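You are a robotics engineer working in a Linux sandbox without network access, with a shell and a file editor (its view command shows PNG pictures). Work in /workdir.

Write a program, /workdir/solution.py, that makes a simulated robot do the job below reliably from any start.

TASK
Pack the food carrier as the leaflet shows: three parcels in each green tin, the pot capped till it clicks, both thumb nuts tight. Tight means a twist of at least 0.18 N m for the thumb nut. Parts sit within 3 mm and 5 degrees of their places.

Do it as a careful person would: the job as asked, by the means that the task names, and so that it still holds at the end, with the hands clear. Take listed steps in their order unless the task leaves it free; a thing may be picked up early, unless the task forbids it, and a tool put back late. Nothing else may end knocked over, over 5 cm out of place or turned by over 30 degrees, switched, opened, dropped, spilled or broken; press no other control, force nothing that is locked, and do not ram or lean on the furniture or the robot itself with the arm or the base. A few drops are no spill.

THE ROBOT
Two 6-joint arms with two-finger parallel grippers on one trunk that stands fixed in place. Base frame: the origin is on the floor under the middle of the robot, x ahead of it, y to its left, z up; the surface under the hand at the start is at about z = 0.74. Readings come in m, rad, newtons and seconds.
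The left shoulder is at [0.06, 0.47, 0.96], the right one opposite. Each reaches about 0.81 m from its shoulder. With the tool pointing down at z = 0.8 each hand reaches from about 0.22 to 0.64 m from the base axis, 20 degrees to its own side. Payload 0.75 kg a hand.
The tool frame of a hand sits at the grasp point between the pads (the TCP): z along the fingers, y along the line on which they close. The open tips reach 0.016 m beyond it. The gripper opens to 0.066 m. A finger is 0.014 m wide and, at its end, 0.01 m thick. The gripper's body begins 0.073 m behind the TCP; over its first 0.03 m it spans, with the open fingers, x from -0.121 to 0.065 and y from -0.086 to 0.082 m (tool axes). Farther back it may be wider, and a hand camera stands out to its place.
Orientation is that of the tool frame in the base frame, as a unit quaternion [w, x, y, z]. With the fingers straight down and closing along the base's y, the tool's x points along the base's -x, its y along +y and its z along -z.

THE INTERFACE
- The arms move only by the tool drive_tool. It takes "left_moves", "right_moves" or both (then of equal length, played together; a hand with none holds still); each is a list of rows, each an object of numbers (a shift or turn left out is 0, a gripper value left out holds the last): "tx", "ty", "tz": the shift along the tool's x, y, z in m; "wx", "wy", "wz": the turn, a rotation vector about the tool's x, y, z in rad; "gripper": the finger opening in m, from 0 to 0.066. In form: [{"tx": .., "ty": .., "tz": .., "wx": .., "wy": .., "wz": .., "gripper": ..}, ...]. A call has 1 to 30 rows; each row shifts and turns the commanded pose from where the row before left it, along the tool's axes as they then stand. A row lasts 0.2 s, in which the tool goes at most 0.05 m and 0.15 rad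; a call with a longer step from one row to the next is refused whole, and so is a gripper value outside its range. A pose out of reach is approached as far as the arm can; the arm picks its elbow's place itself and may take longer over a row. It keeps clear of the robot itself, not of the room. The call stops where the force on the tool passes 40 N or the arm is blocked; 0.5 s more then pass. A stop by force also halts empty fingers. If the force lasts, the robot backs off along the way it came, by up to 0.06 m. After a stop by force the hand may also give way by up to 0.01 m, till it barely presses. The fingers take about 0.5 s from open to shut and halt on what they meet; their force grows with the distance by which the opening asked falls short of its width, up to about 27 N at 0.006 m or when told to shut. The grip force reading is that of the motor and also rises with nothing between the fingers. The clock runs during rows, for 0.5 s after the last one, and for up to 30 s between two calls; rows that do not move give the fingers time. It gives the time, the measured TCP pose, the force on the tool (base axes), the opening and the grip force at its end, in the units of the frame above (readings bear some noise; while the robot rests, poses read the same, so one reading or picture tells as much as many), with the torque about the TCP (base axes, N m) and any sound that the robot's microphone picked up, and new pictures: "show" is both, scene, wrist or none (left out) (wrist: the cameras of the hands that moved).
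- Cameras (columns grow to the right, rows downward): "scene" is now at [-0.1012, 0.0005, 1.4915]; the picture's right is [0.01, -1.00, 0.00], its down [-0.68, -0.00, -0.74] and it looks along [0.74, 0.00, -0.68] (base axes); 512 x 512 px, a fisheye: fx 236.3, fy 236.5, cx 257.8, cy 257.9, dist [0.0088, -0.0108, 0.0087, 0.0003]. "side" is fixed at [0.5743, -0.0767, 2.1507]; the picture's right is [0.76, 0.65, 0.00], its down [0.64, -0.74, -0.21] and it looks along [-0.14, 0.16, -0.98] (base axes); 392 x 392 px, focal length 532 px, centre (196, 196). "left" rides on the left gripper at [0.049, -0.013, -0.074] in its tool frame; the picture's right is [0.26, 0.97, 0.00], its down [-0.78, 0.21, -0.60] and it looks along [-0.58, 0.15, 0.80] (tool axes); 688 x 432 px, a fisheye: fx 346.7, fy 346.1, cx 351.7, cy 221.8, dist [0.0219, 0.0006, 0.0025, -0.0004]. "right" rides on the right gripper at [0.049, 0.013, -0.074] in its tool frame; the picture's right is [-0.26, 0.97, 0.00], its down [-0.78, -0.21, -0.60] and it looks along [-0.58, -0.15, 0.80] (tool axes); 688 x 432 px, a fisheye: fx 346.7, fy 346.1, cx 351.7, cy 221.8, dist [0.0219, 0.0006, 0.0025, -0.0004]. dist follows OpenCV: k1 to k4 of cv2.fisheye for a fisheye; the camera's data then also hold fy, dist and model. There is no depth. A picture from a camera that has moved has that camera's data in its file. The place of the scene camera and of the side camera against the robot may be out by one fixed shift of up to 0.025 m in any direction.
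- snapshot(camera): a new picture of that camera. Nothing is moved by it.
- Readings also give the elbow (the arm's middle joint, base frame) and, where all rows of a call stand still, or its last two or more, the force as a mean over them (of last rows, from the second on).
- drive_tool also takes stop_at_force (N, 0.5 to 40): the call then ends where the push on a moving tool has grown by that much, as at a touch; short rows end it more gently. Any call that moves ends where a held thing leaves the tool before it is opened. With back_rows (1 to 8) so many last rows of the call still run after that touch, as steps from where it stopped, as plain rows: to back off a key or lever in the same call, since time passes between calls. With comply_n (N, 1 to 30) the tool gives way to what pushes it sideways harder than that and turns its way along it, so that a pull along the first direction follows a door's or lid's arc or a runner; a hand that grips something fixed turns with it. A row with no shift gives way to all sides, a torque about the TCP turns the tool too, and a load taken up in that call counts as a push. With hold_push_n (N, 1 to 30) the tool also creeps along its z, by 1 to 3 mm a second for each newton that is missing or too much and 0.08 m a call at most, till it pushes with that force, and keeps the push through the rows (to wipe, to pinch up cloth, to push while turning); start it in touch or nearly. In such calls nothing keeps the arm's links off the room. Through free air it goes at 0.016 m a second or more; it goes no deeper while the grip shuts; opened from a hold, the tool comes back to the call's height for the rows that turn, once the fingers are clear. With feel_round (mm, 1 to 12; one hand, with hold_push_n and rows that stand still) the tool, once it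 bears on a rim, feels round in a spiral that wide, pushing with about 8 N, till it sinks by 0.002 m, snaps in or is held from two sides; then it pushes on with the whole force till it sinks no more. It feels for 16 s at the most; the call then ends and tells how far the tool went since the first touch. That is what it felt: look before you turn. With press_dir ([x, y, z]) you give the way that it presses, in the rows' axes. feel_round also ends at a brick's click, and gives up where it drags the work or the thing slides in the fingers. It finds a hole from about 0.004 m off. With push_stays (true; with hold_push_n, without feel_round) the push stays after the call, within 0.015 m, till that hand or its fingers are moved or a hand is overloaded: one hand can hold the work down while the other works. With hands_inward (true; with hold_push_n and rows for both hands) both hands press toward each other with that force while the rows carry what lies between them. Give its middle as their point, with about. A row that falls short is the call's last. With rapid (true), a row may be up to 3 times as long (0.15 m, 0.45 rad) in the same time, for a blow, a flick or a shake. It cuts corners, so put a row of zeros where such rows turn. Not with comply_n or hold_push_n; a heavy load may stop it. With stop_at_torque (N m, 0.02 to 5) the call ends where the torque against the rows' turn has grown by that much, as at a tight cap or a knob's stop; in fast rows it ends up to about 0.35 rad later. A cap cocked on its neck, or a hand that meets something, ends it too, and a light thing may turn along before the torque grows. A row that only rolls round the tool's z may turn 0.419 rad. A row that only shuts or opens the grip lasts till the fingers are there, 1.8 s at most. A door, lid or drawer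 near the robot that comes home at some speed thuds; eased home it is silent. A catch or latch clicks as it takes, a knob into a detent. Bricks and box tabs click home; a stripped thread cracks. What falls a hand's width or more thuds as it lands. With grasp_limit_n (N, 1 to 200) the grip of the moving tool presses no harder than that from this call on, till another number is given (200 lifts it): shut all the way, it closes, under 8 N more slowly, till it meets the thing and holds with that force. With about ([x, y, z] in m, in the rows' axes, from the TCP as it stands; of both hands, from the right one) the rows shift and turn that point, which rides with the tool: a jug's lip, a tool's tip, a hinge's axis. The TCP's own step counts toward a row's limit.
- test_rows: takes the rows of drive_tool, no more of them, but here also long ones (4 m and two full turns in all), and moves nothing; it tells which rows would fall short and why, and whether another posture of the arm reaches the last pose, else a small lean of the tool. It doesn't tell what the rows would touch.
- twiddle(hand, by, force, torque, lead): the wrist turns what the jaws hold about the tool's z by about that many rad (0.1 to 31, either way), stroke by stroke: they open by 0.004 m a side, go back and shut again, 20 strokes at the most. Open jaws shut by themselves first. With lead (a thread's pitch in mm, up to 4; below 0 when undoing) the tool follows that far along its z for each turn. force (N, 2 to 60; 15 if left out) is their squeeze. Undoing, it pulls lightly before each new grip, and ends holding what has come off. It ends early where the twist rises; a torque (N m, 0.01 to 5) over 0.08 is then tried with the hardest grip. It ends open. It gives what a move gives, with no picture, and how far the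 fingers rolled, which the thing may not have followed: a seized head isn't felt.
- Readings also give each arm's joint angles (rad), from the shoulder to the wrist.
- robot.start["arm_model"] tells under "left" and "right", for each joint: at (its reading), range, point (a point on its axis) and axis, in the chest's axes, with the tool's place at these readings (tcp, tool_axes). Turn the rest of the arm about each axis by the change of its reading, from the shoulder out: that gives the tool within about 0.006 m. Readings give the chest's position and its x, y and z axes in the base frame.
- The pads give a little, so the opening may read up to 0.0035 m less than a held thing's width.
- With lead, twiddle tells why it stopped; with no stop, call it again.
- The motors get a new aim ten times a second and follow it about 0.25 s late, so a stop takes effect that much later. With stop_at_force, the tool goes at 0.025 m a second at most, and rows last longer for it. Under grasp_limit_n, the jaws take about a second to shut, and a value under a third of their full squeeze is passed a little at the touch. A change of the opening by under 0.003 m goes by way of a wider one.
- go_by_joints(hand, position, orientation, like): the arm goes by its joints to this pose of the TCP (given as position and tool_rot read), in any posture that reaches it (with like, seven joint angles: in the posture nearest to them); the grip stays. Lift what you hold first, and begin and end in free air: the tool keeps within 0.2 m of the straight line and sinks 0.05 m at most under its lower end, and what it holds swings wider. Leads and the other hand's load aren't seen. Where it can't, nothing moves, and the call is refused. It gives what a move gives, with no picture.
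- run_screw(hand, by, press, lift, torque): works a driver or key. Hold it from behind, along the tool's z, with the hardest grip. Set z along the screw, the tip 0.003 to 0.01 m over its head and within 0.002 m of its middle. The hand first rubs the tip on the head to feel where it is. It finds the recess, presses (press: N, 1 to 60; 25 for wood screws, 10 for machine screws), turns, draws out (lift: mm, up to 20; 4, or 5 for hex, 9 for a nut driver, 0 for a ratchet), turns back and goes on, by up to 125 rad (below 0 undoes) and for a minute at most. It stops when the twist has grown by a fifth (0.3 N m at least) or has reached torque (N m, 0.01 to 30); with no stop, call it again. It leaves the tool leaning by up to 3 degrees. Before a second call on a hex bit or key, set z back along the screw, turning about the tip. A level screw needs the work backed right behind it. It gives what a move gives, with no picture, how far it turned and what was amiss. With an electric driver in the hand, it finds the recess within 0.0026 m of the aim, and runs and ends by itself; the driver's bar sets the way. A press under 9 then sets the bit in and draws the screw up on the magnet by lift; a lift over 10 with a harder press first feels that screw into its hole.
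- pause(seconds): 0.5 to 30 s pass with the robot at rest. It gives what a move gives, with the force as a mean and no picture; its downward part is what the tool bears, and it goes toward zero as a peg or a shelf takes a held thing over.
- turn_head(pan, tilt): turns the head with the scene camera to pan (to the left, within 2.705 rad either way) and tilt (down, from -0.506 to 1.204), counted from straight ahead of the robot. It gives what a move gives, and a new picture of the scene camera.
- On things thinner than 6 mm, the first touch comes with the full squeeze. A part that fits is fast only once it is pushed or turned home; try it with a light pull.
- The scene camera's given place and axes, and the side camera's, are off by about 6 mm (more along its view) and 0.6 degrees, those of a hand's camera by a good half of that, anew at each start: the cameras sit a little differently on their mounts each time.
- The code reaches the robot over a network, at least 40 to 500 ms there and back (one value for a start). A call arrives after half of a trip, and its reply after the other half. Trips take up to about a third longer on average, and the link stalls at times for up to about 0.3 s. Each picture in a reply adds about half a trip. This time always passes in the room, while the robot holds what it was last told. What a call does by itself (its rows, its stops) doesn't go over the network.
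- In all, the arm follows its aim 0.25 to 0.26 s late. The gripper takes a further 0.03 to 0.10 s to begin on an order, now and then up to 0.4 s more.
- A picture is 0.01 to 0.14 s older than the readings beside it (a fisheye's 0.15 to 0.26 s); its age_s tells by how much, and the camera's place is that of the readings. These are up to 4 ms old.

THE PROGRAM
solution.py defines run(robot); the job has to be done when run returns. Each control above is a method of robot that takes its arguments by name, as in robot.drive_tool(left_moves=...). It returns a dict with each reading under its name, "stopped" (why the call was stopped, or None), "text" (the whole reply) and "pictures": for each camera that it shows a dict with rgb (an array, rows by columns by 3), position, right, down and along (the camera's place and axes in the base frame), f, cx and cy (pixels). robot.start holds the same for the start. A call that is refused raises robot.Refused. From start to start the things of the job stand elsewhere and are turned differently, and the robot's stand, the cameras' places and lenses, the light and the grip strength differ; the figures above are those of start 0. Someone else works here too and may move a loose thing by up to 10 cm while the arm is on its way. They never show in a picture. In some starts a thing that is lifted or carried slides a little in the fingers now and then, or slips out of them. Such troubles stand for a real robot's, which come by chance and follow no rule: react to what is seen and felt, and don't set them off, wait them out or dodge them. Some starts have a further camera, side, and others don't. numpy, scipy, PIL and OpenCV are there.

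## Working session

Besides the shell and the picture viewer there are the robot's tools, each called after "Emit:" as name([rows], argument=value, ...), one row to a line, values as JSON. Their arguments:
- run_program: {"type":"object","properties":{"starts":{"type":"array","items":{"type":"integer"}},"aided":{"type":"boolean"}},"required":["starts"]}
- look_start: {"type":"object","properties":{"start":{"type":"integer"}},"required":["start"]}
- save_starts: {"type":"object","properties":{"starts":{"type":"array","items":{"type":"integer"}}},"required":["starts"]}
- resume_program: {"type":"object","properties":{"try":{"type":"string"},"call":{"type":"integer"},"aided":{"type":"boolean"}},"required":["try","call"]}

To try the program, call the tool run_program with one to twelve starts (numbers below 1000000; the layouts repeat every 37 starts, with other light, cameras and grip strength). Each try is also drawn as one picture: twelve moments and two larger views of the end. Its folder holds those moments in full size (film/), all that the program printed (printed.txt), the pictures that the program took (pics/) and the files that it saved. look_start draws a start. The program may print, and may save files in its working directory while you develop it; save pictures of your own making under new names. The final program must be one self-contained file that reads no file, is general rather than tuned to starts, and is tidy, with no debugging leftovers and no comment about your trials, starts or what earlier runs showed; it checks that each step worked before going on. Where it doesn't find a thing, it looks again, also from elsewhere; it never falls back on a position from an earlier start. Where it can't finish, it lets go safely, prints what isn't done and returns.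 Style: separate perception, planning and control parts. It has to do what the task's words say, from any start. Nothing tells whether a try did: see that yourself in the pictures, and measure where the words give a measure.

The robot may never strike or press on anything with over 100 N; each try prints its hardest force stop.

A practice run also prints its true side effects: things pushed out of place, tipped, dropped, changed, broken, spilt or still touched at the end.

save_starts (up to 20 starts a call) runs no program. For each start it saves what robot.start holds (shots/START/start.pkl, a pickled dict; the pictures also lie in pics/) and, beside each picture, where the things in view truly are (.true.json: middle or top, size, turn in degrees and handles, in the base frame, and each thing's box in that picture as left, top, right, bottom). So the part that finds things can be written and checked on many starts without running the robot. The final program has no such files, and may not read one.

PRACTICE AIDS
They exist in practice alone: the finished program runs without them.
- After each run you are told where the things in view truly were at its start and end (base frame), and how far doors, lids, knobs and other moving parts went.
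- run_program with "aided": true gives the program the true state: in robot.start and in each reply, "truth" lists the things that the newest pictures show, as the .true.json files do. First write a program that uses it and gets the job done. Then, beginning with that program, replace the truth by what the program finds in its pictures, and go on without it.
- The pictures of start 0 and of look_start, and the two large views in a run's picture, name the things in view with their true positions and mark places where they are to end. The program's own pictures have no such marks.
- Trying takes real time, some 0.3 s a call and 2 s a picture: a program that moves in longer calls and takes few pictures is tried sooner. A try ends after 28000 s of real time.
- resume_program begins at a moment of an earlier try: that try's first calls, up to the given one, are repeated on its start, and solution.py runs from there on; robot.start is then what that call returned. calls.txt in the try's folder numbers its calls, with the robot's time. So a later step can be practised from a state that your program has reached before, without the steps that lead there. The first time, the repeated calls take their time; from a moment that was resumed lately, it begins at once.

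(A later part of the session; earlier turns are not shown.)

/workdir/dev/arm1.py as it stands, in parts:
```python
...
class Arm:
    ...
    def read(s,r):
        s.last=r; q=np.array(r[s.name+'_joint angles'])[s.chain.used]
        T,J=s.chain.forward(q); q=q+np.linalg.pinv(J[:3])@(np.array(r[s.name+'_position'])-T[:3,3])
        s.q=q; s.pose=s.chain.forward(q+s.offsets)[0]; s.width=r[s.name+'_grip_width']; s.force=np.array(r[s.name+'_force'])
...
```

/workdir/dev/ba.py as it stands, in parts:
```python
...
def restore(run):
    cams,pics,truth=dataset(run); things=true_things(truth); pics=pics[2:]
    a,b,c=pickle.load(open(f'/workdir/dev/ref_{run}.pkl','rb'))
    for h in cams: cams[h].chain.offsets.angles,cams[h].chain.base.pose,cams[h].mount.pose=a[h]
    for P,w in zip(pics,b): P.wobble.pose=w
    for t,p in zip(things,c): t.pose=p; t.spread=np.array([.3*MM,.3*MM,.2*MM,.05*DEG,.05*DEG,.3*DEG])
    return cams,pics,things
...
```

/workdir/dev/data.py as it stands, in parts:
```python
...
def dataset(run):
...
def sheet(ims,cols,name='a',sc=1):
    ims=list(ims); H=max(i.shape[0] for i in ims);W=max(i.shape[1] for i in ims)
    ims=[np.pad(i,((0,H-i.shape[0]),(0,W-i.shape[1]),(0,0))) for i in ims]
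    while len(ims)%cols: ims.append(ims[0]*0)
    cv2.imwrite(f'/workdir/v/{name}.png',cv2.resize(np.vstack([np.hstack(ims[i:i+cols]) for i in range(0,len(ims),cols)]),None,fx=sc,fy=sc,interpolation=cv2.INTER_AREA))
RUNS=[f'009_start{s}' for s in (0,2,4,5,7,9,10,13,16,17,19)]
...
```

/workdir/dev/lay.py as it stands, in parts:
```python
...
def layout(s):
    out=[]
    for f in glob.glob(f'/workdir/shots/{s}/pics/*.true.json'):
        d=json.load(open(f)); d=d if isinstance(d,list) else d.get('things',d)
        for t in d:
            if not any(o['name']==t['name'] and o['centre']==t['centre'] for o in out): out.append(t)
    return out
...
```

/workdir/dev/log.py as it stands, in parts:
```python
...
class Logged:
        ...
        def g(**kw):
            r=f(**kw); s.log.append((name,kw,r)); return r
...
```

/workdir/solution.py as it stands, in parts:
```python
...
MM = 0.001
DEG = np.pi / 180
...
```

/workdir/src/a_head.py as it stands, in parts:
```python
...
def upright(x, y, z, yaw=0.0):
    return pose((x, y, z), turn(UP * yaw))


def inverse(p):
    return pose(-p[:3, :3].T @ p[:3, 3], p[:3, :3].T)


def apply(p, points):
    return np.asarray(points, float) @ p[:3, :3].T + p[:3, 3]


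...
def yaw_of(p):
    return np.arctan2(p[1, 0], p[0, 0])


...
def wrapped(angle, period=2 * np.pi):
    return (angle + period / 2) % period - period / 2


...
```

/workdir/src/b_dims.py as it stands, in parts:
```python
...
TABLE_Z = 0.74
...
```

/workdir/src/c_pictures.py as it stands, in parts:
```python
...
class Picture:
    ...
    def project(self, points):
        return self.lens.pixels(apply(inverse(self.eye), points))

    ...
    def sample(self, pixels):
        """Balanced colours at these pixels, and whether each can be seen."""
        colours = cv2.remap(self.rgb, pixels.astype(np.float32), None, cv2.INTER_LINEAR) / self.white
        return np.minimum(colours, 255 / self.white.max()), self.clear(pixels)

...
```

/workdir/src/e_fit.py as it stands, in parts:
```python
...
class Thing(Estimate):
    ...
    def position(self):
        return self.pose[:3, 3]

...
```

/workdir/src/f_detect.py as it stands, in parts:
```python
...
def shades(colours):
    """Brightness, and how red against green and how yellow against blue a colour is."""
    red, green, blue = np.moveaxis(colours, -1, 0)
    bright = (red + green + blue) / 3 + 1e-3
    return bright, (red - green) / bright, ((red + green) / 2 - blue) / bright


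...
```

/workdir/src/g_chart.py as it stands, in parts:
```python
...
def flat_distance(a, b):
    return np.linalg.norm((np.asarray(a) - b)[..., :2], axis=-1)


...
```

```bash
cd /workdir; cat src/f_detect.py src/g_chart.py; cat dev/data.py dev/log.py
```

```text
# ======================================================================================
# Perception: finding the parts
# ======================================================================================

def shades(colours):
    """Brightness, and how red against green and how yellow against blue a colour is."""
    red, green, blue = np.moveaxis(colours, -1, 0)
    bright = (red + green + blue) / 3 + 1e-3
    return bright, (red - green) / bright, ((red + green) / 2 - blue) / bright


def is_mint(bright, red, yellow):
    return (red < -0.04) & (yellow > -0.02) & (yellow < 0.25) & (bright > 0.45) & (bright < 1.3)


def is_pale_mint(bright, red, yellow):
    return (red < -0.025) & (yellow > -0.02) & (yellow < 0.2) & (bright > 1.12)


def is_golden(bright, red, yellow):
    return (yellow > 0.3) & (red > 0.0) & (red < 0.7 * yellow)


def is_brass(bright, red, yellow):
    return (yellow > np.where(bright > 1.3, 0.13, 0.4)) & (red > -0.03) & (red < 0.66 * yellow)


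def is_steel(bright, red, yellow):
    return ((bright > 1.3) | (red > 0.025)) & (bright > 0.7) & (red > -0.02) & (red < 0.12) & (np.abs(yellow) < 0.16)


def is_leaf(bright, red, yellow):
    return (yellow > 0.19) & (red < 0.03) & (red > -0.6 * yellow) & (bright > 0.17)


def is_red(bright, red, yellow):
    return (red > 0.14) & (yellow < red)


@dataclass(frozen=True)
class Kind:
    """A kind of part. From above it shows as a patch of its colour, of this half length and width, at this height."""
    name: str
    outline: object
    has_colour: object
    half_size: tuple
    level: float
    height: float
    yaw_marks: tuple = ()

    @property
    def spread(self):
        return ON_TABLE if self.yaw_marks else ON_TABLE_OR_TRAY


EARS = ('ear', 'hole')
FRAME = Kind('frame', frame_outline, is_steel, (70 * MM,), 3 * MM, 138 * MM, ('tab',))
GREEN_TIN = Kind('green tin', tin_outline, is_mint, (63.5 * MM,), 36 * MM, 38 * MM, EARS)
SAUCE_TIN = Kind('yellow tin', tin_outline, is_golden, (63.5 * MM,), 36 * MM, 38 * MM, EARS)
LID = Kind('lid', lid_outline, is_pale_mint, (63 * MM,), 8 * MM, 44 * MM, EARS)
PARCEL = Kind('parcel', parcel_outline, is_leaf, (33 * MM, 15.5 * MM), 10 * MM, 17 * MM)
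POT = Kind('pot', pot_outline, is_red, (22 * MM,), 24 * MM, 26 * MM)
CAP = Kind('cap', cap_outline, is_red, (28 * MM,), 8 * MM, 10 * MM)
NUT = Kind('thumb nut', nut_outline, is_brass, (14 * MM,), 12 * MM, 16 * MM)
ROUND_PARTS = (FRAME, GREEN_TIN, SAUCE_TIN, LID)
KINDS = ROUND_PARTS + (PARCEL, POT, CAP, NUT)

WORK_AREA = np.array([(0.12, -0.6), (0.82, 0.8)])


class PlanView:
    """A picture as a camera in the same place would take it looking straight down."""

    WIDEST, CELL = 1.5, 1 / 110

    def __init__(self, picture):
        self.eye = picture.eye[:3, 3]
        x, y = np.mgrid[-self.WIDEST:self.WIDEST:self.CELL, -self.WIDEST:self.WIDEST:self.CELL].astype(np.float32)
        self.rays = np.stack([x, y, 0 * x - 1], -1)
        colours, clear = picture.sample(picture.project(self.eye + self.rays))
        spots = self.spots(TABLE_Z)[..., :2]
        self.clear = clear & (np.hypot(x, y) < self.WIDEST) & (spots > WORK_AREA[0]).all(2) & (spots < WORK_AREA[1]).all(2)
        self.shades = shades(colours.astype(np.float32))

    def spots(self, z):
        return self.eye + self.rays * (self.eye[2] - z)

    def kernels(self, kind, z, yaw):
        """Masks for the inner margin of a kind's patch and for the band round it."""
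        cell = self.CELL * (self.eye[2] - z)
        cells = int((max(kind.half_size) + 10 * MM) / cell)
        x, y = np.mgrid[-cells:cells + 1, -cells:cells + 1] * cell
        if len(kind.half_size) == 1:
            outside = np.hypot(x, y) - kind.half_size[0]
        else:
            along, across = x * np.cos(yaw) + y * np.sin(yaw), y * np.cos(yaw) - x * np.sin(yaw)
            outside = np.maximum(np.abs(along) - kind.half_size[0], np.abs(across) - kind.half_size[1])
        masks = (outside < -1 * MM) & (outside > -15 * MM), (outside > 1 * MM) & (outside < 7 * MM)
        return [(mask / mask.sum()).astype(np.float32) for mask in masks]

    def patches(self, kind, foot=TABLE_Z, least=0.5):
        """The poses at which a patch of this kind's colour and shape shows, best first."""
        z = foot + kind.level
        coloured = kind.has_colour(*self.shades) & self.clear
        if coloured.sum() < 20:
            return []
        layers = np.array([coloured, self.clear], np.float32)
        yaws = [0.0] if len(kind.half_size) == 1 else np.arange(0, np.pi, 15 * DEG)
        scores = []
        for yaw in yaws:
            inner, band = (fftconvolve(layers, kernel[None], 'same', axes=(1, 2)) for kernel in self.kernels(kind, z, yaw))
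            scores.append(inner[0] / np.maximum(inner[1], 0.6) - band[0] / np.maximum(band[1], 0.3))
        best, spots, found = np.max(scores, 0), self.spots(z), []
        while best.max() > least and len(found) < 10:
            cell = np.unravel_index(np.argmax(best), best.shape)
            found.append(upright(*spots[cell][:2], foot, yaws[int(np.argmax([score[cell] for score in scores]))]))
            best[np.linalg.norm(spots - spots[cell], axis=2) < 1.8 * min(kind.half_size)] = 0
        return found


def detect(picture, kinds, spread=None, foot=TABLE_Z):
    """Sightings of all things of these kinds whose outline fits the picture."""
    view, found = PlanView(picture), []
    for kind in kinds:
        for guess in view.patches(kind, foot):
            sighting = Sighting(picture, Thing(kind, guess, ON_TABLE if spread is None else spread), ('rim',))
            fit([sighting], [sighting.thing], (12, 8, 5, 3) if kind.yaw_marks else (6, 4, 3))
            of_all, of_visible = sighting.support(within=1.5 if kind.yaw_marks else 2.5)
            if of_all > 0.45 and of_visible > 0.65:
                sighting.middle = picture.project(sighting.thing.position + UP * kind.level)
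                found.append(sighting)
    return found


# ======================================================================================
# Perception: the survey, which calibrates the arms and lists the parts
# ======================================================================================

def flat_distance(a, b):
    return np.linalg.norm((np.asarray(a) - b)[..., :2], axis=-1)


def middle_of(sighting):
    return sighting.picture.on_plane(sighting.middle, TABLE_Z + sighting.thing.kind.level)


def attach(members):
    """Makes these sightings show one and the same thing, which lies where they see it."""
    first = members[0].thing
    thing = Thing(first.kind, upright(*np.mean([middle_of(m) for m in members], 0)[:2], TABLE_Z, yaw_of(first.pose)), first.kind.spread)
    for member in members:
        if abs(wrapped(yaw_of(member.thing.pose) - yaw_of(thing.pose))) > np.pi / 2:
            member.points = member.points * (-1, -1, 1)
        member.thing = thing


def best_pairing(sightings, groups):
    """Pairs new sightings with known things, by the small shift and turn of the picture that pairs the most."""
    if not sightings or not groups:
        return {}
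    new, known = np.array([middle_of(s) for s in sightings]), np.array([group[0].thing.position for group in groups])
    alike = np.array([[s.thing.kind is group[0].thing.kind for group in groups] for s in sightings])
    best, pairs = 0.0, {}
    for i, j in zip(*np.nonzero(alike & (flat_distance(new[:, None], known) < 70 * MM))):
        for yaw in np.arange(-9, 10, 3) * DEG:
            moved = (new - new[i]) @ turn(UP * yaw).T + known[j]
            gaps = np.where(alike, flat_distance(moved[:, None], known), 1.0) / (10 * MM + 0.06 * flat_distance(new, new[i]))[:, None]
            score = np.maximum(1 - gaps.min(1) ** 2, 0).sum() - flat_distance(new[i], known[j]) / (80 * MM) - abs(yaw)
            if score > best:
                best, pairs = score, {k: int(gaps[k].argmin()) for k in range(len(new)) if gaps[k].min() < 1}
    return pairs


class Survey:
    """Pictures of the untouched table. Things that show in several of them tell where the cameras truly were."""

    def __init__(self, cameras):
        self.cameras, self.pictures, self.fingers, self.groups = cameras, [], [], []

    def add(self, picture):
        self.pictures.append(picture)
        self.fingers.append(Sighting(picture))
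        own = [sighting for sighting in self.fingers if sighting.picture.camera is picture.camera]
        fit(own, [picture.camera.mount], (40, 30, 20, 10, 5, 3))
        sightings = detect(picture, KINDS, ROUGHLY_ON_TABLE)
        pairs = best_pairing(sightings, self.groups)
        for k, sighting in enumerate(sightings):
            if k in pairs:
                self.groups[pairs[k]].append(sighting)
            else:
                self.groups.append([sighting])
        self._calibrate((20, 6, 2))
        self._regroup(10 * MM)

    def _calibrate(self, tolerances):
        for group in self.groups:
            attach(group)
        shared = [group for group in self.groups if len(group) > 1 or group[0].thing.kind in ROUND_PARTS]
        sightings, free = sum(shared, []), [group[0].thing for group in shared] + self._arm_estimates()
        for tolerance in tolerances:
            adjust(sightings, free, tolerance)

    def _arm_estimates(self):
        return [estimate for camera in self.cameras for estimate in (camera.chain.offsets, camera.chain.base)]

    def _regroup(self, gate):
        groups = []
        for sighting in sum(self.groups, []):
            near = [group for group in groups if group[0].thing.kind is sighting.thing.kind
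                    and flat_distance(middle_of(group[0]), middle_of(sighting)) < gate]
            if near:
                near[0].append(sighting)
            else:
                groups.append([sighting])
        self.groups = groups
        for group in groups:
            attach(group)

    def settle(self):
        """Checks each find against all pictures, refines everything together and returns the things that hold."""
        self._calibrate((4, 2))
        judged = []
        for group in self.groups:
            thing = group[0].thing
            fit(group, [thing], (4, 3))
            sightings = [Sighting(picture, thing, ('rim',)) for picture in self.pictures if picture.looks_down_on(thing.position)]
            verdicts = [sighting.verdict() for sighting in sightings]
            judged.append((sum(verdicts), thing, [sighting for sighting, verdict in zip(sightings, verdicts) if verdict > 0]))
        things, sightings = [], []
        for votes, thing, showing in sorted(judged, key=lambda entry: -entry[0]):
            if votes > 0 and all(flat_distance(thing.position, other.position) > 0.8 * (min(thing.kind.half_size) + min(other.kind.half_size))
                                 for other in things):
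                thing.votes = votes
                things.append(thing)
                sightings += showing
        free = things + self._arm_estimates() + [camera.mount for camera in self.cameras] + [picture.wobble for picture in self.pictures]
        fit(sightings + self.fingers, free, (4, 3))
        for thing in things:
            if thing.kind.yaw_marks:
                pictures = [sighting.picture for sighting in sightings if sighting.thing is thing]
                find_yaw(thing, pictures)
                for sighting in sightings:
                    if sighting.thing is thing:
                        sighting.names = None
        fit(sightings + self.fingers, free, (4, 3))
        self.sightings = sightings
        return things
import sys,pickle,time; sys.path.insert(0,'/workdir/dev')
import glob
for f in ['a_head','b_dims','k_chain','c_pictures','d_outlines','e_fit','f_detect']+[x.split('/')[-1][:-3] for x in sorted(glob.glob('/workdir/src/g_*.py'))]:
    exec(compile(open(f'/workdir/src/{f}.py').read(),f,'exec'))
np.set_printoptions(precision=2,suppress=True,linewidth=200)
def load(run):
    log,notes=pickle.load(open(f'/workdir/runs/{run}/log.pkl','rb'))
    for n,k,r in log:
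        for c,p in (r.get('pictures') or {}).items():
            p['rgb']=cv2.imdecode(np.frombuffer(p['rgb'],np.uint8),1)
    return log,notes
def joints(ch,r,h):
    q=np.array(r[h+'_joint angles'])[ch.used]; T,J=ch.forward(q); return q+np.linalg.pinv(J[:3])@(np.array(r[h+'_position'])-T[:3,3])
def dataset(run):
    log,notes=load(run); st=log[0][2]; cams={}; pics=[]; tags={n[0]:n[2] for n in notes if len(n)==3}
    for h in ('left','right'):
        ch=Chain(st['arm_model'][h],pose((0,0,0.96))); cams[h]=HandCamera(ch,st['pictures'][h],joints(ch,st,h))
    truth={}
    for i,(n,k,r) in enumerate(log):
        for t in r.get('truth') or []: truth[(t['name'],tuple(t['centre']))]=t
        for h,p in (r.get('pictures') or {}).items():
            if h in cams:
                P=Picture(cams[h],p['rgb'],joints(cams[h].chain,r,h),r[h+'_grip_width']); P.tag=tags.get(i,'start' if i==0 else ''); P.i=i; P.h=h; pics.append(P)
    return cams,pics,list(truth.values())
NAMES={'carrier frame':FRAME,'ribbed tin':GREEN_TIN,'sauce tin':SAUCE_TIN,'carrier lid':LID,'steamed leaf parcel':PARCEL,'chilli paste pot':POT,'pot cap':CAP,'thumb nut':NUT}
def draw(P,sights,sc=1,text=True):
    im=np.clip(P.rgb/P.white*128,0,255).astype(np.uint8)[...,::-1].copy(); im[P.blocked]=im[P.blocked]//2+np.uint8([40,0,0])
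    im=cv2.resize(im,None,fx=sc,fy=sc,interpolation=cv2.INTER_CUBIC)
    for s in sights:
        if s.picture is not P: continue
        uv=P.project(apply(s.placed,s.points)); m=s.misses()
        for u,w,e in zip(uv,s.weights,m):
            if np.abs(u).max()<3000: cv2.circle(im,tuple(int(a) for a in (u+.5)*sc*4-2),max(2,int(2*sc)),(0,255,0) if w>0.25 and abs(e)<1.5 else (0,0,255),-1,shift=2)
        if s.thing and text: u=P.project(s.thing.position); cv2.putText(im,s.thing.kind.name[:5],(int(u[0]*sc)-20,int(u[1]*sc)),0,.5,(255,0,255),1)
    cv2.putText(im,f'{P.i} {P.h} {P.tag}',(5,15),0,.5,(0,0,255)); return im
def sheet(ims,cols,name='a',sc=1):
    ims=list(ims); H=max(i.shape[0] for i in ims);W=max(i.shape[1] for i in ims)
    ims=[np.pad(i,((0,H-i.shape[0]),(0,W-i.shape[1]),(0,0))) for i in ims]
    while len(ims)%cols: ims.append(ims[0]*0)
    cv2.imwrite(f'/workdir/v/{name}.png',cv2.resize(np.vstack([np.hstack(ims[i:i+cols]) for i in range(0,len(ims),cols)]),None,fx=sc,fy=sc,interpolation=cv2.INTER_AREA))
RUNS=[f'009_start{s}' for s in (0,2,4,5,7,9,10,13,16,17,19)]

def true_things(truth):
    out=[]
    for t in truth:
        if t['name'] in NAMES:
            th=Thing(NAMES[t['name']],upright(*t['centre'][:2],t['foot_top_z'][0],t['yaw']*DEG)); th.true=th.pose.copy()
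            if not any(o.kind is th.kind and np.linalg.norm(o.position-th.position)<0.005 for o in out): out.append(th)
    return out
def nearest(things,thing):
    c=[t for t in things if t.kind is thing.kind]
    return min(c,key=lambda t:np.linalg.norm((t.position-thing.position)[:2])) if c else None
import pickle
class Logged:
    """development wrapper: records all calls"""
    def __init__(s,robot):
        s._r=robot; s.start=robot.start; s.Refused=robot.Refused; s.log=[('start',{},robot.start)]; s.notes=[]
    def __getattr__(s,name):
        f=getattr(s._r,name)
        def g(**kw):
            r=f(**kw); s.log.append((name,kw,r)); return r
        return g
    def dump(s):
        import pickle
        out=[]
        for n,k,r in s.log:
            r=dict(r)
            if r.get('pictures'):
                r['pictures']={c:dict(p,rgb=cv2.imencode('.png',np.ascontiguousarray(p['rgb']))[1].tobytes()) for c,p in r['pictures'].items()}
            out.append((n,k,r))
        pickle.dump((out,s.notes),open('log.pkl','wb'))
```

```bash
cd /workdir; cat dev/arm1.py dev/x2.py dev/t10.py dev/lay.py bx.sh; ls v runs; cat shots/0/pics/000_scene.true.json | head -c 2500
```

```text
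ROW_KEYS=('tx','ty','tz','wx','wy','wz')
class Arm:
    def __init__(s,robot,name,offsets=np.zeros(6)):
        s.robot=robot; s.name=name; st=robot.start
        s.chain=Chain(st.get('arm_model',MODEL)[name],pose((0,0,0.96))); s.offsets=np.radians(offsets); s.read(st); s.aim=s.q.copy()
    def read(s,r):
        s.last=r; q=np.array(r[s.name+'_joint angles'])[s.chain.used]
        T,J=s.chain.forward(q); q=q+np.linalg.pinv(J[:3])@(np.array(r[s.name+'_position'])-T[:3,3])
        s.q=q; s.pose=s.chain.forward(q+s.offsets)[0]; s.width=r[s.name+'_grip_width']; s.force=np.array(r[s.name+'_force'])
    def sync(s): s.aim=s.q.copy()
    def posture(s,G):
        d=G[:3,3]-s.chain.shoulder; a=-np.arctan2(d[1],d[0]); yaw=np.arctan2(-G[0,1],G[1,1])
        q=s.chain.solve(G,np.array([a,0.2,1.6,0,1.3,wrapped(a+yaw)]))
        if q is None: return None
        q[5]=wrapped(q[5]); return q if np.all((q>s.chain.limits[:,0]+0.1)&(q<s.chain.limits[:,1]-0.1)) else None
    def rows(s,goals,step=0.034,astep=0.1):
        out=[]; aim=s.aim; q=aim+s.offsets; A=s.chain.forward(q)[0]; P=s.chain.forward(aim)[0]
        for G in goals:
            g=s.posture(G)
            if g is None: return None,None
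            swing=(g[5]-g[0])-(q[5]-q[0]); d=difference(nudged(G,np.r_[0,0,0,0,0,-swing]),A)
            n=max(1,int(np.ceil(max(np.linalg.norm(d[:3])/step,(np.linalg.norm(d[3:])+abs(swing))/astep))))
            for k in range(1,n+1):
                u=k/n; u=0.3*u+0.7*u*u*(3-2*u)
                q=s.chain.solve(nudged(nudged(A,d*u),np.r_[0,0,0,0,0,swing*u]),q)
                if q is None: return None,None
                T=s.chain.forward(q-s.offsets)[0]; D=inverse(P)@T; P=T
                out.append(dict(zip(ROW_KEYS,map(float,np.r_[D[:3,3],rotvec_of(D)]))))
            A=G
        return out,q-s.offsets
    def reaches(s,*goals):
        rows,_=s.rows(goals,0.2,0.6)
        if rows is None: print('no ik',goals[-1][:3,3]); return False
        t=s.robot.test_rows(**{s.name+'_moves':rows})['text']
        if 'every row is in reach' not in t: print(goals[-1][:3,3],t)
        return 'every row is in reach' in t
    def drive(s,rows,show=None,tag='',**kw):
        while rows:
            part,rows=rows[:30],rows[30:]
            s.read(s.robot.drive_tool(**{s.name+'_moves':part},**kw,**({'show':show} if show and not rows else {})))
            if s.last['stopped']: s.sync(); break
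        e=difference(s.chain.forward(s.q)[0],s.chain.forward(s.aim)[0])
        s.robot.notes.append((len(s.robot.log)-1,s.name,tag))
        print(f"{len(s.robot.log)-1:3d} {s.name[0]} {tag:8s} p {np.round(s.pose[:3,3]*1e3,1)} e {np.round(e[:3]*1e3,1)} {np.round(e[3:]/DEG,1)} F {s.force} w {s.width} g {s.last[s.name+'_finger_force']} {s.last['stopped'] or ''}",file=LOG)
        return s.last
    def go(s,*goals,step=0.034,grip=None,rest=0,**kw):
        rows,s.aim=s.rows(goals,step); rows+=[{} for _ in range(rest)]
        if grip is not None: rows[0]['gripper']=grip
        return s.drive(rows,**kw)
    def grip(s,w,**kw): return s.drive([dict(gripper=w),{}],tag='grip',**kw)
    def hover(s,G,tol=0.8*MM,hop=0.02,tries=4,**kw):
        for k in range(tries):
            s.go(raised(G,hop),raised(G,hop),raised(G,hop/2),G,tag='hover'); s.sync()
            e=difference(s.pose,G)
            if np.hypot(*e[:2])<tol and np.linalg.norm(e[3:])<0.5*DEG and abs(e[2])<2*MM: break
def run(robot):
    global LOG
    LOG=open('moves.txt','w')
    robot=Logged(robot)
    np.set_printoptions(suppress=True,linewidth=200)
    try: body(robot)
    finally: robot.dump(); LOG.close()
def body(robot):
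    L=Arm(robot,'left'); R=Arm(robot,'right'); st=robot.start
    def shot(A,tag,x,y,z,yaw,pitch,via=None):
        G=tool_down((x,y,z),yaw*DEG,pitch*DEG); path=[G]
        if via: path=[at_height(A.pose,via),at_height(G,via),G]
        if A.reaches(*path): A.go(*path,rest=2,show='wrist',tag=tag)
    for A in (L,R):
        if A.pose[2,3]<1.0: A.go(at_height(A.pose,1.02))
    R.go(tool_down((0.3,-0.35,1.03)))
    for v in ((0.32,0.15,1.02,0,-10),(0.42,0.05,0.97,80,0),(0.48,0.30,0.97,90,0),(0.34,0.45,1.02,0,-15),(0.46,0.62,0.97,-80,0),(0.46,0.36,1.0,-150,0),(0.32,0.40,0.96,-80,0)):
        shot(L,'survey',*v)
    L.go(tool_down((0.33,0.5,1.03)))
    for v in ((0.33,-0.30,1.02,0,-15),(0.48,-0.25,0.97,10,0),(0.48,-0.22,0.97,90,0),(0.40,-0.08,0.96,-80,0),(0.32,-0.03,1.02,0,-10),(0.32,-0.03,0.97,75,10)):
        shot(R,'survey',*v)
    T=robot.snapshot(camera='scene')['truth']
    seen={}
    for n,k,r in robot.log:
        for t in r.get('truth') or []: seen[(t['name'],tuple(t['centre']))]=t
    def of(name): return [t for t in seen.values() if name in t['name']]
    F=of('frame')[0]; fx,fy,_=F['centre']; fa=wrapped(F['yaw']*DEG-np.pi/2,np.pi)
    def aim(A,tag,target,dist,yaw,pitch,off,via=None):
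        # the camera at dist from the target, which lies off degrees from the tool's z
        G=tool_down((0,0,0),yaw*DEG,pitch*DEG); p=np.array([0.049,0,-0.074])+dist*np.array([-np.sin(off*DEG),0,np.cos(off*DEG)])
        shot(A,tag,*(np.array(target)-apply(G,p)),yaw,pitch,via)
    az=np.degrees(np.arctan2(fy+0.47,fx-0.06))
    for d,pi in ((0.26,25),(0.32,35)): aim(R,'watch',(fx,fy,0.86),d,az+5,pi,20)
    for name in ('parcel','nut','paste','cap'):
        th=[t for t in of(name) if 'tray' not in t['name']]; th.sort(key=lambda t:t['centre'][1]); t=th[0]
        if t['centre'][1]<0.0:
            out=np.degrees(np.arctan2(t['centre'][1]+0.47,t['centre'][0]-0.06))
            yaw=wrapped(t['yaw']-out,180)+out if name=='parcel' else out
            aim(R,name,t['centre'],0.19,yaw,0,20,via=0.93)
    R.go(at_height(R.pose,1.0),tool_down((0.3,-0.35,1.03)))
    aim(L,'frame',(fx,fy,0.878),0.15,fa/DEG,0,15)
    aim(L,'frame',(fx,fy,0.878),0.19,fa/DEG+90,0,27)
    aim(L,'frame',(fx,fy,0.878),0.15,fa/DEG-150,0,15)
    for t in of('tin')+of('lid'):
        yaw=wrapped(t['yaw']+90,180)
        aim(L,t['name'],t['centre'],0.26,yaw,0,20,via=0.97)
exec(open('/workdir/dev/ba.py').read().split("if __name__")[0])
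ims=[]
for run in RUNS[:6]:
    cams,pics,things=restore(run)
    x,y=np.mgrid[0.1:0.9:.003,-0.65:0.85:.003]; G=np.stack([x,y,0*x+TABLE_Z],-1); L=[]
    for P in pics:
        if P.tag!='survey': continue
        c,cl=P.sample(P.project(G)); d=G-P.eye[:3,3]; cl&=np.hypot(d[...,0],d[...,1])<-1.7*d[...,2]; L.append(np.where(cl[...,None],c,np.nan))
    M=np.nan_to_num(np.nanmedian(L,0)); im=np.clip(M*120,0,255).astype(np.uint8)[::-1,::-1,::-1].copy()
    for sy in (.47,-.47):
        for r in (.58,): cv2.circle(im,(int((0.85-sy)/.003),int((0.9-.06)/.003)),int(r/.003),(0,0,255),1)
    ims.append(im)
sheet(ims,2,sc=1.4)
exec(open('/workdir/dev/data.py').read())
import json
def layout(s):
    out=[]
    for f in glob.glob(f'/workdir/shots/{s}/pics/*.true.json'):
        d=json.load(open(f)); d=d if isinstance(d,list) else d.get('things',d)
        for t in d:
            if not any(o['name']==t['name'] and o['centre']==t['centre'] for o in out): out.append(t)
    return out
if __name__=='__main__':
  print(open('/workdir/shots/0/pics/000_scene.true.json').read()[:300])
  for s in range(37):
    L=layout(s); of=lambda n:[t for t in L if t['name']==n]
    dl=lambda t:np.hypot(t['centre'][0]-.06,t['centre'][1]-.47); dr=lambda t:np.hypot(t['centre'][0]-.06,t['centre'][1]+.47)
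    sm=[t for t in L if t['name'] in('steamed leaf parcel','chilli paste pot','pot cap','thumb nut')]
    lf=of('leaflet')
    print(s,'lid',[(round(float(dl(t)),2),round(float(dr(t)),2),int(t['yaw'])) for t in of('carrier lid')],'tins',[round(float(dl(t)),2) for t in of('ribbed tin')+of('sauce tin')+of('carrier frame')],'small',len(sm),'left ok',sum(dl(t)<.58 for t in sm),'worst',np.sort([min(dl(t),dr(t)) for t in sm])[-2:],'leaf',[(t['centre'][:2],int(t['yaw'])) for t in lf][:2])
#!/bin/bash
cd /workdir; cat src/a_head.py src/k_chain.py dev/log.py dev/model0.py dev/arm1.py "$@" > solution.py
runs:
003_start0
004_start4
005_start0
006_start0
007_start0
007_start1
007_start2
008_start0
009_start0
009_start1
009_start10
009_start13
009_start16
009_start17
009_start19
009_start2
009_start4
009_start5
009_start7
009_start9

v:
a.png
b.png
c.png
m0.png
m1.png
m2.png
mask_left.png
mask_right.png
{"time_s": 0.0, "things": [{"name": "carrier frame", "centre": [0.296, 0.281, 0.809], "size": [0.184, 0.14, 0.138], "yaw": -85.0, "tilt": 0, "foot_top_z": [0.74, 0.878], "box": [147, 306, 207, 351]}, {"name": "ribbed tin", "centre": [0.272, 0.543, 0.759], "size": [0.177, 0.134, 0.038], "yaw": -92.0, "tilt": 0, "foot_top_z": [0.74, 0.778], "box": [97, 309, 137, 346]}, {"name": "steamed leaf parcel", "centre": [0.254, 0.042, 0.753], "size": [0.066, 0.029, 0.017], "yaw": -117.0, "tilt": 0, "foot_top_z": [0.744, 0.761], "box": [237, 336, 258, 352]}, {"name": "steamed leaf parcel", "centre": [0.344, 0.043, 0.753], "size": [0.066, 0.029, 0.017], "yaw": 21.0, "tilt": 0, "foot_top_z": [0.744, 0.761], "box": [241, 314, 254, 331]}, {"name": "steamed leaf parcel", "centre": [0.514, -0.208, 0.749], "size": [0.066, 0.029, 0.017], "yaw": 55.0, "tilt": 0, "foot_top_z": [0.74, 0.757], "box": [302, 281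, 320, 292]}, {"name": "ribbed tin", "centre": [0.51, 0.54, 0.759], "size": [0.177, 0.134, 0.038], "yaw": -168.0, "tilt": 0, "foot_top_z": [0.74, 0.778], "box": [120, 266, 152, 297]}, {"name": "steamed leaf parcel", "centre": [0.433, -0.254, 0.749], "size": [0.066, 0.029, 0.017], "yaw": -77.0, "tilt": 0, "foot_top_z": [0.74, 0.757], "box": [315, 296, 334, 307]}, {"name": "steamed leaf parcel", "centre": [0.262, -0.232, 0.749], "size": [0.066, 0.029, 0.017], "yaw": -134.0, "tilt": 0, "foot_top_z": [0.74, 0.757], "box": [317, 332, 337, 350]}, {"name": "steamed leaf parcel", "centre": [0.523, -0.105, 0.749], "size": [0.066, 0.029, 0.017], "yaw": 131.0, "tilt": 0, "foot_top_z": [0.74, 0.757], "box": [277, 278, 294, 291]}, {"name": "sauce tin", "centre": [0.464, 0.313, 0.759], "size": [0.177, 0.134, 0.038], "yaw": -90.0, "tilt": 0, "foot_top_z": [0.74, 0.778], "box": [160, 276, 203, 309]}, {"name": "chilli paste pot", "centre": [0.617, -0.115, 0.753], "size": [0.048, 0.048, 0.026], "yaw": -65.0, "tilt": 0, "foot_top_z": [0.74, 0.766], "box": [281, 262, 291, 273]}, {"name": "carrier lid", "centre": [0.486, 0.075, 0.762], "size": [0.177, 0.132, 0.044], "yaw": -90.0, "tilt": 0, "foot_top_z": [0.74, 0.784], "box": [218, 280, 263, 306]}, {"name": "pot cap", "centre": [0.315, -0.14, 0.745], "size": [0.055, 0.055, 0.01], "yaw": -17.0, "tilt": 0, "foot_top_z": [0.74, 0.75], "box": [291, 321, 308, 337]}, {"name": "thumb nut", "centre": [0.412, -0.138, 0.748], "size": [0.026, 0.025, 0.016], "yaw": 94.0, "tilt": 0, "foot_top_z": [0.74, 0.756]}, {"name": "thumb nut", "centre": [0.442, -0.092,
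```

View /workdir/start0/pics/000_scene.png

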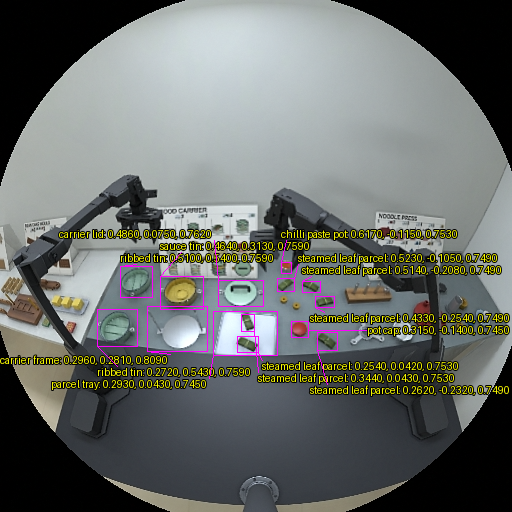

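View /workdir/start0/pics/000_left.png

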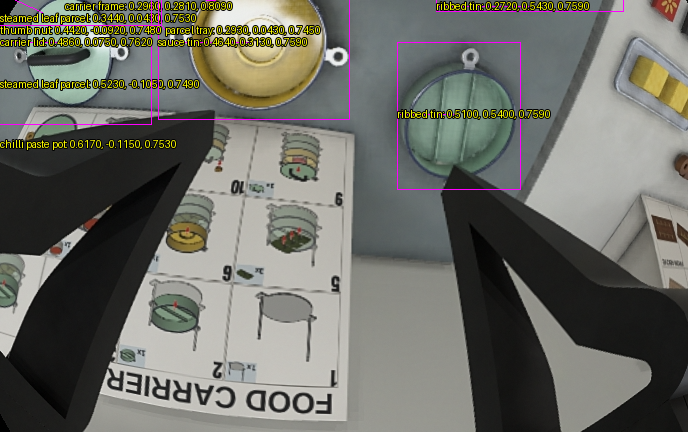

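```bash
cd /workdir; export OMP_NUM_THREADS=1 OPENBLAS_NUM_THREADS=1; rm -f v/a.png; python3 dev/t10.py 2>&1 | tail -3; cat dev/ba.py; python3 - <<'E'
exec(open('/workdir/dev/lay.py').read().split("if __name__")[0])
for t in layout(0): print(t['name'],t['centre'],t['size'],t['yaw'],t['foot_top_z'],[k for k in t if k not in('name','centre','size','yaw','foot_top_z','box','tilt')])
E
```

```text
/workdir/dev/t10.py:9: RuntimeWarning: All-NaN slice encountered
  M=np.nan_to_num(np.nanmedian(L,0)); im=np.clip(M*120,0,255).astype(np.uint8)[::-1,::-1,::-1].copy()
# truth-tied calibration: the reference for dimensions and colours
exec(open('/workdir/dev/data.py').read())
def reference(run):
    cams,pics,truth=dataset(run); things=true_things(truth); pics=pics[2:]
    for t in things: t.spread=np.array([.3*MM,.3*MM,.2*MM,.05*DEG,.05*DEG,.3*DEG])
    fs=[Sighting(P) for P in pics]; fit(fs,[c.mount for c in cams.values()],(40,30,20,10,5,3))
    det=[s for P in pics for s in detect(P,KINDS,ROUGHLY_ON_TABLE)]
    offs=[x for c in cams.values() for x in (c.chain.offsets,c.chain.base)]
    for s in det: s.own=s.thing; s.p0=s.points
    for kinds,gate,tols in ((ROUND_PARTS+(POT,CAP),0.05,(40,15,5,2)),(KINDS,0.012,(8,3,2))):
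        use=[]
        for s in det:
            if s.own.kind not in kinds: continue
            s.own.pose[:2,3]=s.picture.on_plane(s.middle,TABLE_Z+s.own.kind.level)[:2]
            n=nearest(things,s.own)
            if n and np.linalg.norm((n.position-s.own.position)[:2])<gate:
                a=yaw_of(s.own.pose)-yaw_of(n.pose)
                if n.kind is PARCEL: a=np.round(a/np.pi)*np.pi
                s.points=apply(upright(0,0,0,a),s.p0); s.thing=n; use.append(s)
        for t in tols: adjust(use,offs,t)
    al=[]
    for P in pics:
        for t in things:
            d=t.position-P.eye[:3,3]
            if np.hypot(*d[:2])<1.3*abs(d[2]):
                s=Sighting(P,t); s.measure(4)
                if s.support(within=3)[0]>0.35 and s.support(within=3)[1]>0.6: al.append(s)
    for t in (8,4): fit(al,offs,(t,))
    fit(al+fs,offs+[c.mount for c in cams.values()]+[P.wobble for P in pics]+things,(4,3,3))
    return cams,pics,things,al,fs
def save(run,cams,pics,things):
    pickle.dump(({h:(c.chain.offsets.angles,c.chain.base.pose,c.mount.pose) for h,c in cams.items()},[P.wobble.pose for P in pics],[t.pose for t in things]),open(f'/workdir/dev/ref_{run}.pkl','wb'))
def restore(run):
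    cams,pics,truth=dataset(run); things=true_things(truth); pics=pics[2:]
    a,b,c=pickle.load(open(f'/workdir/dev/ref_{run}.pkl','rb'))
    for h in cams: cams[h].chain.offsets.angles,cams[h].chain.base.pose,cams[h].mount.pose=a[h]
    for P,w in zip(pics,b): P.wobble.pose=w
    for t,p in zip(things,c): t.pose=p; t.spread=np.array([.3*MM,.3*MM,.2*MM,.05*DEG,.05*DEG,.3*DEG])
    return cams,pics,things
if __name__=='__main__':
  for run in RUNS:
    cams,pics,things,al,fs=reference(run); save(run,cams,pics,things)
    print(run,len(al),*[c.chain.offsets.angles/DEG for c in cams.values()],'wob',np.sqrt(np.mean([P.wobble.error()**2 for P in pics],0))/([MM]*3+[DEG]*3),'res',np.median(np.concatenate([np.abs(s.misses())[s.weights>0.5] for s in al])).round(2))
carrier frame [0.296, 0.281, 0.809] [0.184, 0.14, 0.138] -85.0 [0.74, 0.878] []
ribbed tin [0.272, 0.543, 0.759] [0.177, 0.134, 0.038] -92.0 [0.74, 0.778] []
steamed leaf parcel [0.254, 0.042, 0.753] [0.066, 0.029, 0.017] -117.0 [0.744, 0.761] []
steamed leaf parcel [0.344, 0.043, 0.753] [0.066, 0.029, 0.017] 21.0 [0.744, 0.761] []
steamed leaf parcel [0.514, -0.208, 0.749] [0.066, 0.029, 0.017] 55.0 [0.74, 0.757] []
ribbed tin [0.51, 0.54, 0.759] [0.177, 0.134, 0.038] -168.0 [0.74, 0.778] []
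steamed leaf parcel [0.433, -0.254, 0.749] [0.066, 0.029, 0.017] -77.0 [0.74, 0.757] []
steamed leaf parcel [0.262, -0.232, 0.749] [0.066, 0.029, 0.017] -134.0 [0.74, 0.757] []
steamed leaf parcel [0.523, -0.105, 0.749] [0.066, 0.029, 0.017] 131.0 [0.74, 0.757] []
sauce tin [0.464, 0.313, 0.759] [0.177, 0.134, 0.038] -90.0 [0.74, 0.778] []
chilli paste pot [0.617, -0.115, 0.753] [0.048, 0.048, 0.026] -65.0 [0.74, 0.766] []
carrier lid [0.486, 0.075, 0.762] [0.177, 0.132, 0.044] -90.0 [0.74, 0.784] []
pot cap [0.315, -0.14, 0.745] [0.055, 0.055, 0.01] -17.0 [0.74, 0.75] []
thumb nut [0.412, -0.138, 0.748] [0.026, 0.025, 0.016] 94.0 [0.74, 0.756] []
thumb nut [0.442, -0.092, 0.748] [0.026, 0.025, 0.016] -108.0 [0.74, 0.756] []
parcel tray [0.293, 0.043, 0.745] [0.2, 0.185, 0.01] -95.0 [0.74, 0.75] []
```

View /workdir/v/a.png

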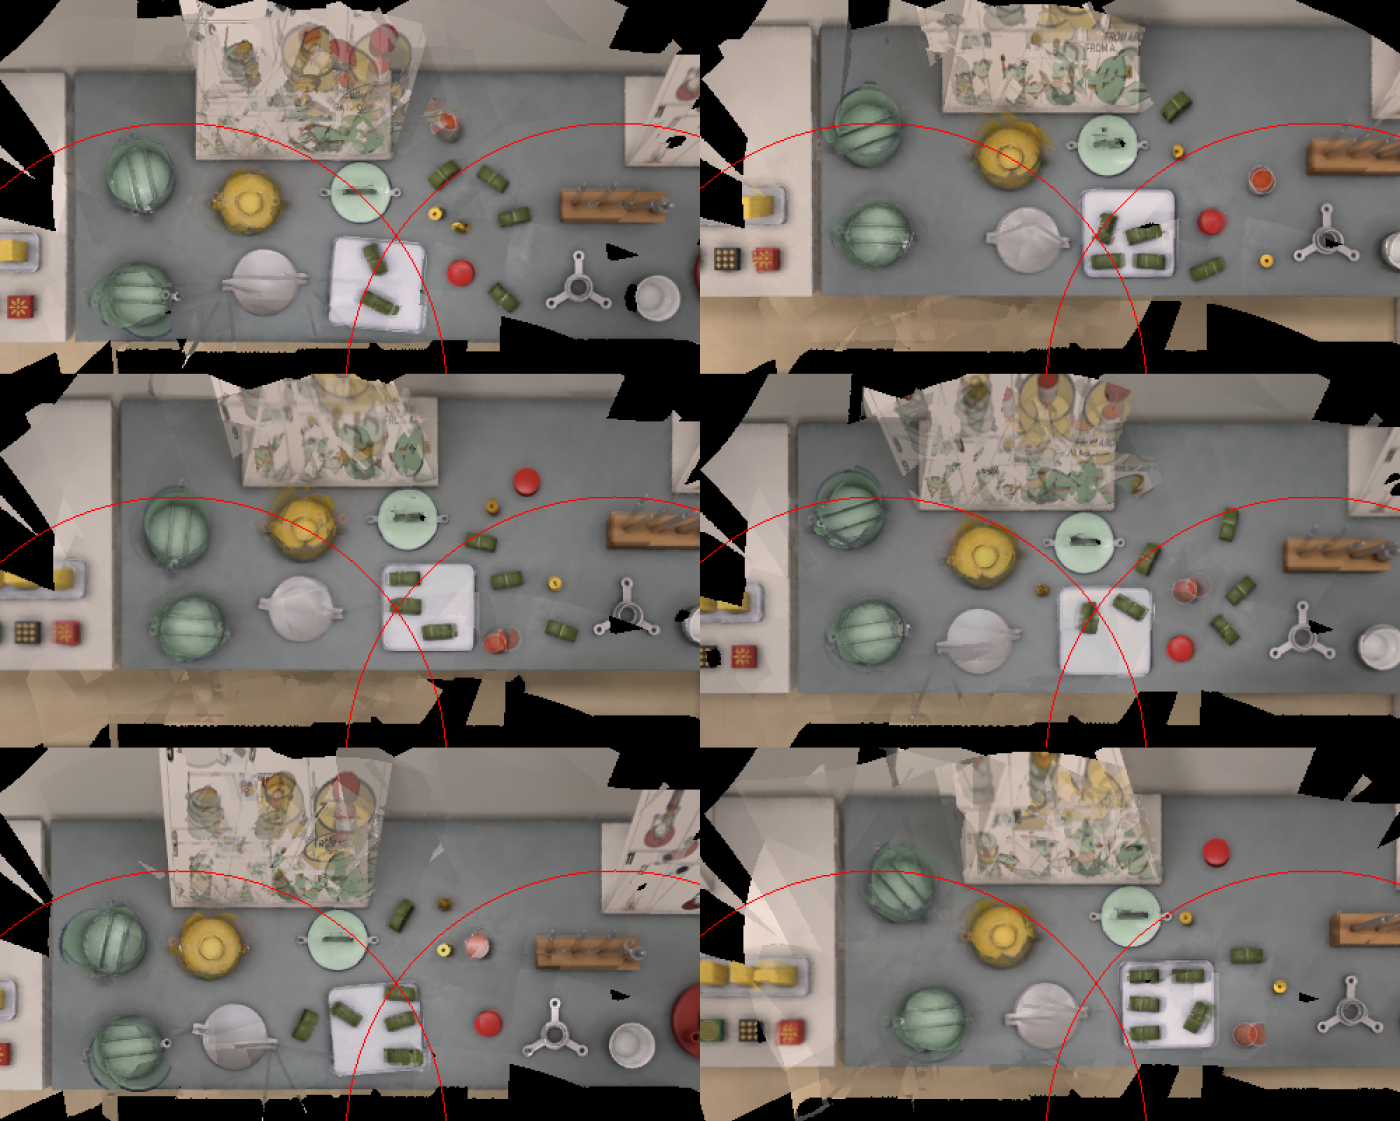

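```bash
cd /workdir; export OMP_NUM_THREADS=1 OPENBLAS_NUM_THREADS=1
cat > src/g_ground.py <<'E'


# ======================================================================================
# Perception: the bare table, the tray and the leaflet
# ======================================================================================

class Ground:
    """Where the table is bare, and where the tray and the leaflet stand."""

    CELL = 4 * MM

    def __init__(self, pictures):
        (left, near), (right, far) = WORK_AREA
        x, y = np.mgrid[left:right:self.CELL, near:far:self.CELL]
        self.spots = np.stack([x, y, 0 * x + TABLE_Z], -1)
        bare, pale, seen = np.zeros((3,) + x.shape)
        for picture in pictures:
            colours, clear = picture.sample(picture.project(self.spots))
            way = self.spots - picture.eye[:3, 3]
            weight = clear * np.clip(2 + np.hypot(way[..., 0], way[..., 1]) / way[..., 2], 0, 1)
            bright, red, yellow = shades(colours)
            bare += weight * ((bright > 0.6) & (bright < 1.25) & (np.abs(red) < 0.05) & (np.abs(yellow) < 0.08))
            pale += weight * ((bright > 1.1) & (red > 0.02) & (red < 0.2) & (np.abs(yellow) < 0.25))
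            seen += weight
        self.bare, self.pale = bare / (seen + 0.05), pale / (seen + 0.05)
        self.leaflet = self._match(self._leaflet_pattern, np.arange(-6, 7, 2) * DEG)
        self.pale[self.behind_leaflet(self.spots)] = 0
        self.tray = self._match(self._tray_pattern, np.arange(0, 180, 3) * DEG)

    @staticmethod
    def _leaflet_pattern(x, y):
        outside = np.maximum(np.abs(y) - LEAFLET_HALF_WIDTH, -x)
        return (outside < 0) & (x < 40 * MM), (outside > 0) & (outside < 16 * MM) & (x < 24 * MM)

    @staticmethod
    def _tray_pattern(x, y):
        outside = np.maximum(np.abs(x) - TRAY_HALF_SIZE[0], np.abs(y) - TRAY_HALF_SIZE[1])
        return (outside < 0) & (outside > -30 * MM), (outside > 0) & (outside < 16 * MM)

    def _match(self, pattern, yaws):
        """The pose at which a pattern's inside is pale and its outside is bare table."""
        x, y = np.mgrid[-60:61, -60:61] * -self.CELL
        best = (-np.inf, None)
        for yaw in yaws:
            inside, outside = pattern(x * np.cos(yaw) + y * np.sin(yaw), y * np.cos(yaw) - x * np.sin(yaw))
            score = fftconvolve(self.pale - self.bare, inside / inside.sum() - outside / outside.sum(), 'same')
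            if score.max() > best[0]:
                best = (score.max(), upright(*self.spots.reshape(-1, 3)[score.argmax()], yaw))
        return best[1]

    def behind_leaflet(self, points):
        x, y, _ = np.moveaxis(apply(inverse(self.leaflet), points), -1, 0)
        return (x > 0) & (np.abs(y) < LEAFLET_HALF_WIDTH + 0.4 * np.maximum(x - 40 * MM, 0))

    def inside_tray(self, points):
        """How far these points lie within the tray's outer edge."""
        return (TRAY_HALF_SIZE - np.abs(apply(inverse(self.tray), points)[..., :2])).min(-1)

    def level(self, points):
        return np.where(self.inside_tray(points) > 0, TRAY_FLOOR_Z, TABLE_Z)

    def free_spots(self, known, radius):
        """Spots with so much flat ground round them, once the known things are out of the way."""
        flat = self.bare > 0.4
        for thing in known:
            flat |= flat_distance(self.spots, thing.position) < max(thing.kind.half_size) + 0.5 * min(thing.kind.height, 40 * MM) + 8 * MM
        inside = self.inside_tray(self.spots)
        flat = ((flat & (inside < -4 * MM)) | (inside > 12 * MM)) & ~self.behind_leaflet(self.spots)
        flat = cv2.medianBlur(flat.astype(np.uint8), 3)
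        roomy = cv2.distanceTransform(np.pad(flat, 1), cv2.DIST_L2, 5)[1:-1, 1:-1] * self.CELL > radius
        spots = self.spots[::3, ::3][roomy[::3, ::3]]
        spots[:, 2] = self.level(spots)
        return spots
E
cat >> src/b_dims.py <<'E'
TRAY_HALF_SIZE, TRAY_FLOOR_Z, TRAY_RIM_Z = np.array([100 * MM, 92.5 * MM]), TABLE_Z + 4 * MM, TABLE_Z + 10 * MM
LEAFLET_HALF_WIDTH, LEAFLET_HEIGHT, LEAFLET_LEAN = 0.21, 0.265, 30 * DEG
E
cat > dev/t11.py <<'E'
exec(open('/workdir/dev/ba.py').read().split("if __name__")[0])
ims=[]
for run in RUNS:
    cams,pics,things=restore(run); truth=dataset(run)[2]
    t0=time.time(); g=Ground([P for P in pics if P.tag=='survey']); dt=time.time()-t0
    tr=[t for t in truth if 'tray' in t['name']][0]; lid=[t for t in things if t.kind is LID][0]
    print(run,round(dt,1),'tray err',(g.tray[:2,3]-tr['centre'][:2])/MM,round(wrapped(yaw_of(g.tray)/DEG-tr['yaw'],180)),'leaflet-lid',(g.leaflet[:2,3]-lid.position[:2])/MM,yaw_of(g.leaflet)/DEG,g.leaflet[:2,3])
    im=(np.dstack([g.bare,g.bare*.5+g.pale*.5,g.pale])*200).astype(np.uint8)
    for p in g.free_spots(things,0.04): im[int(round((p[0]-.12)/.004)),int(round((p[1]+.6)/.004))]=255
    ims.append(im[::-1,::-1].copy())
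sheet(ims,3,sc=1.3)
E
rm -f v/a.png; python3 dev/t11.py; python3 - <<'E'
exec(open('/workdir/dev/data.py').read())
cams,pics,truth=dataset(RUNS[0]); c=cams['left'].chain; np.set_printoptions(precision=4); print(c.points,c.axes,c.tool,c.limits/DEG)
E
```

```text
009_start0 0.5 tray err [-1. -3.] 5 leaflet-lid [ 69.96 145.23] 0.0 [0.56 0.22]
009_start2 0.5 tray err [1. 2.] 0 leaflet-lid [ 69.55 145.41] 0.0 [0.66 0.12]
009_start4 0.4 tray err [ 1. -2.] 0 leaflet-lid [ 69.7  145.32] 0.0 [0.66 0.12]
009_start5 0.4 tray err [-1. -0.] 0 leaflet-lid [ 67.94 147.15] 0.0 [0.6  0.17]
009_start7 0.5 tray err [-3.  0.] -5 leaflet-lid [ 69.67 147.45] 0.0 [0.56 0.27]
009_start9 0.5 tray err [-1. -3.] -1 leaflet-lid [ 71.54 147.15] 0.0 [0.61 0.07]
009_start10 0.5 tray err [0. 1.] 1 leaflet-lid [ 70.16 147.37] 0.0 [0.66 0.27]
009_start13 0.5 tray err [-2. -2.] 1 leaflet-lid [ 68.07 145.33] 0.0 [0.6  0.22]
009_start16 0.4 tray err [-1. -2.] 0 leaflet-lid [ 257.95 -338.89] 0.0 [ 0.74 -0.36]
009_start17 0.5 tray err [-4. -1.] 1 leaflet-lid [ 70.05 144.98] 0.0 [0.56 0.12]
009_start19 0.4 tray err [ 2. -0.] 2 leaflet-lid [ 79.08 146.93] 0.0 [0.56 0.17]
[[0.06   0.47   0.9119]
 [0.06   0.47   0.96  ]
 [0.1573 0.4442 1.2488]
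 [0.3506 0.3928 1.2458]
 [0.4472 0.3671 1.2443]
 [0.4457 0.3677 1.1396]] [[ 0.      0.     -1.    ]
 [ 0.2568  0.9665  0.    ]
 [ 0.2568  0.9665  0.    ]
 [-0.9664  0.2567  0.0149]
 [ 0.2568  0.9665  0.0013]
 [ 0.0142 -0.0051  0.9999]] [[-0.9999  0.0034 -0.0134  0.4444]
 [ 0.0033  1.      0.0051  0.3682]
 [ 0.0134  0.0051 -0.9999  1.0446]
 [ 0.      0.      0.      1.    ]] [[-175.0002  175.0002]
 [-103.9999   70.    ]
 [   2.0002  178.0002]
 [-175.0002  175.0002]
 [-105.0002  125.9997]
 [-175.0002  175.0002]]
```

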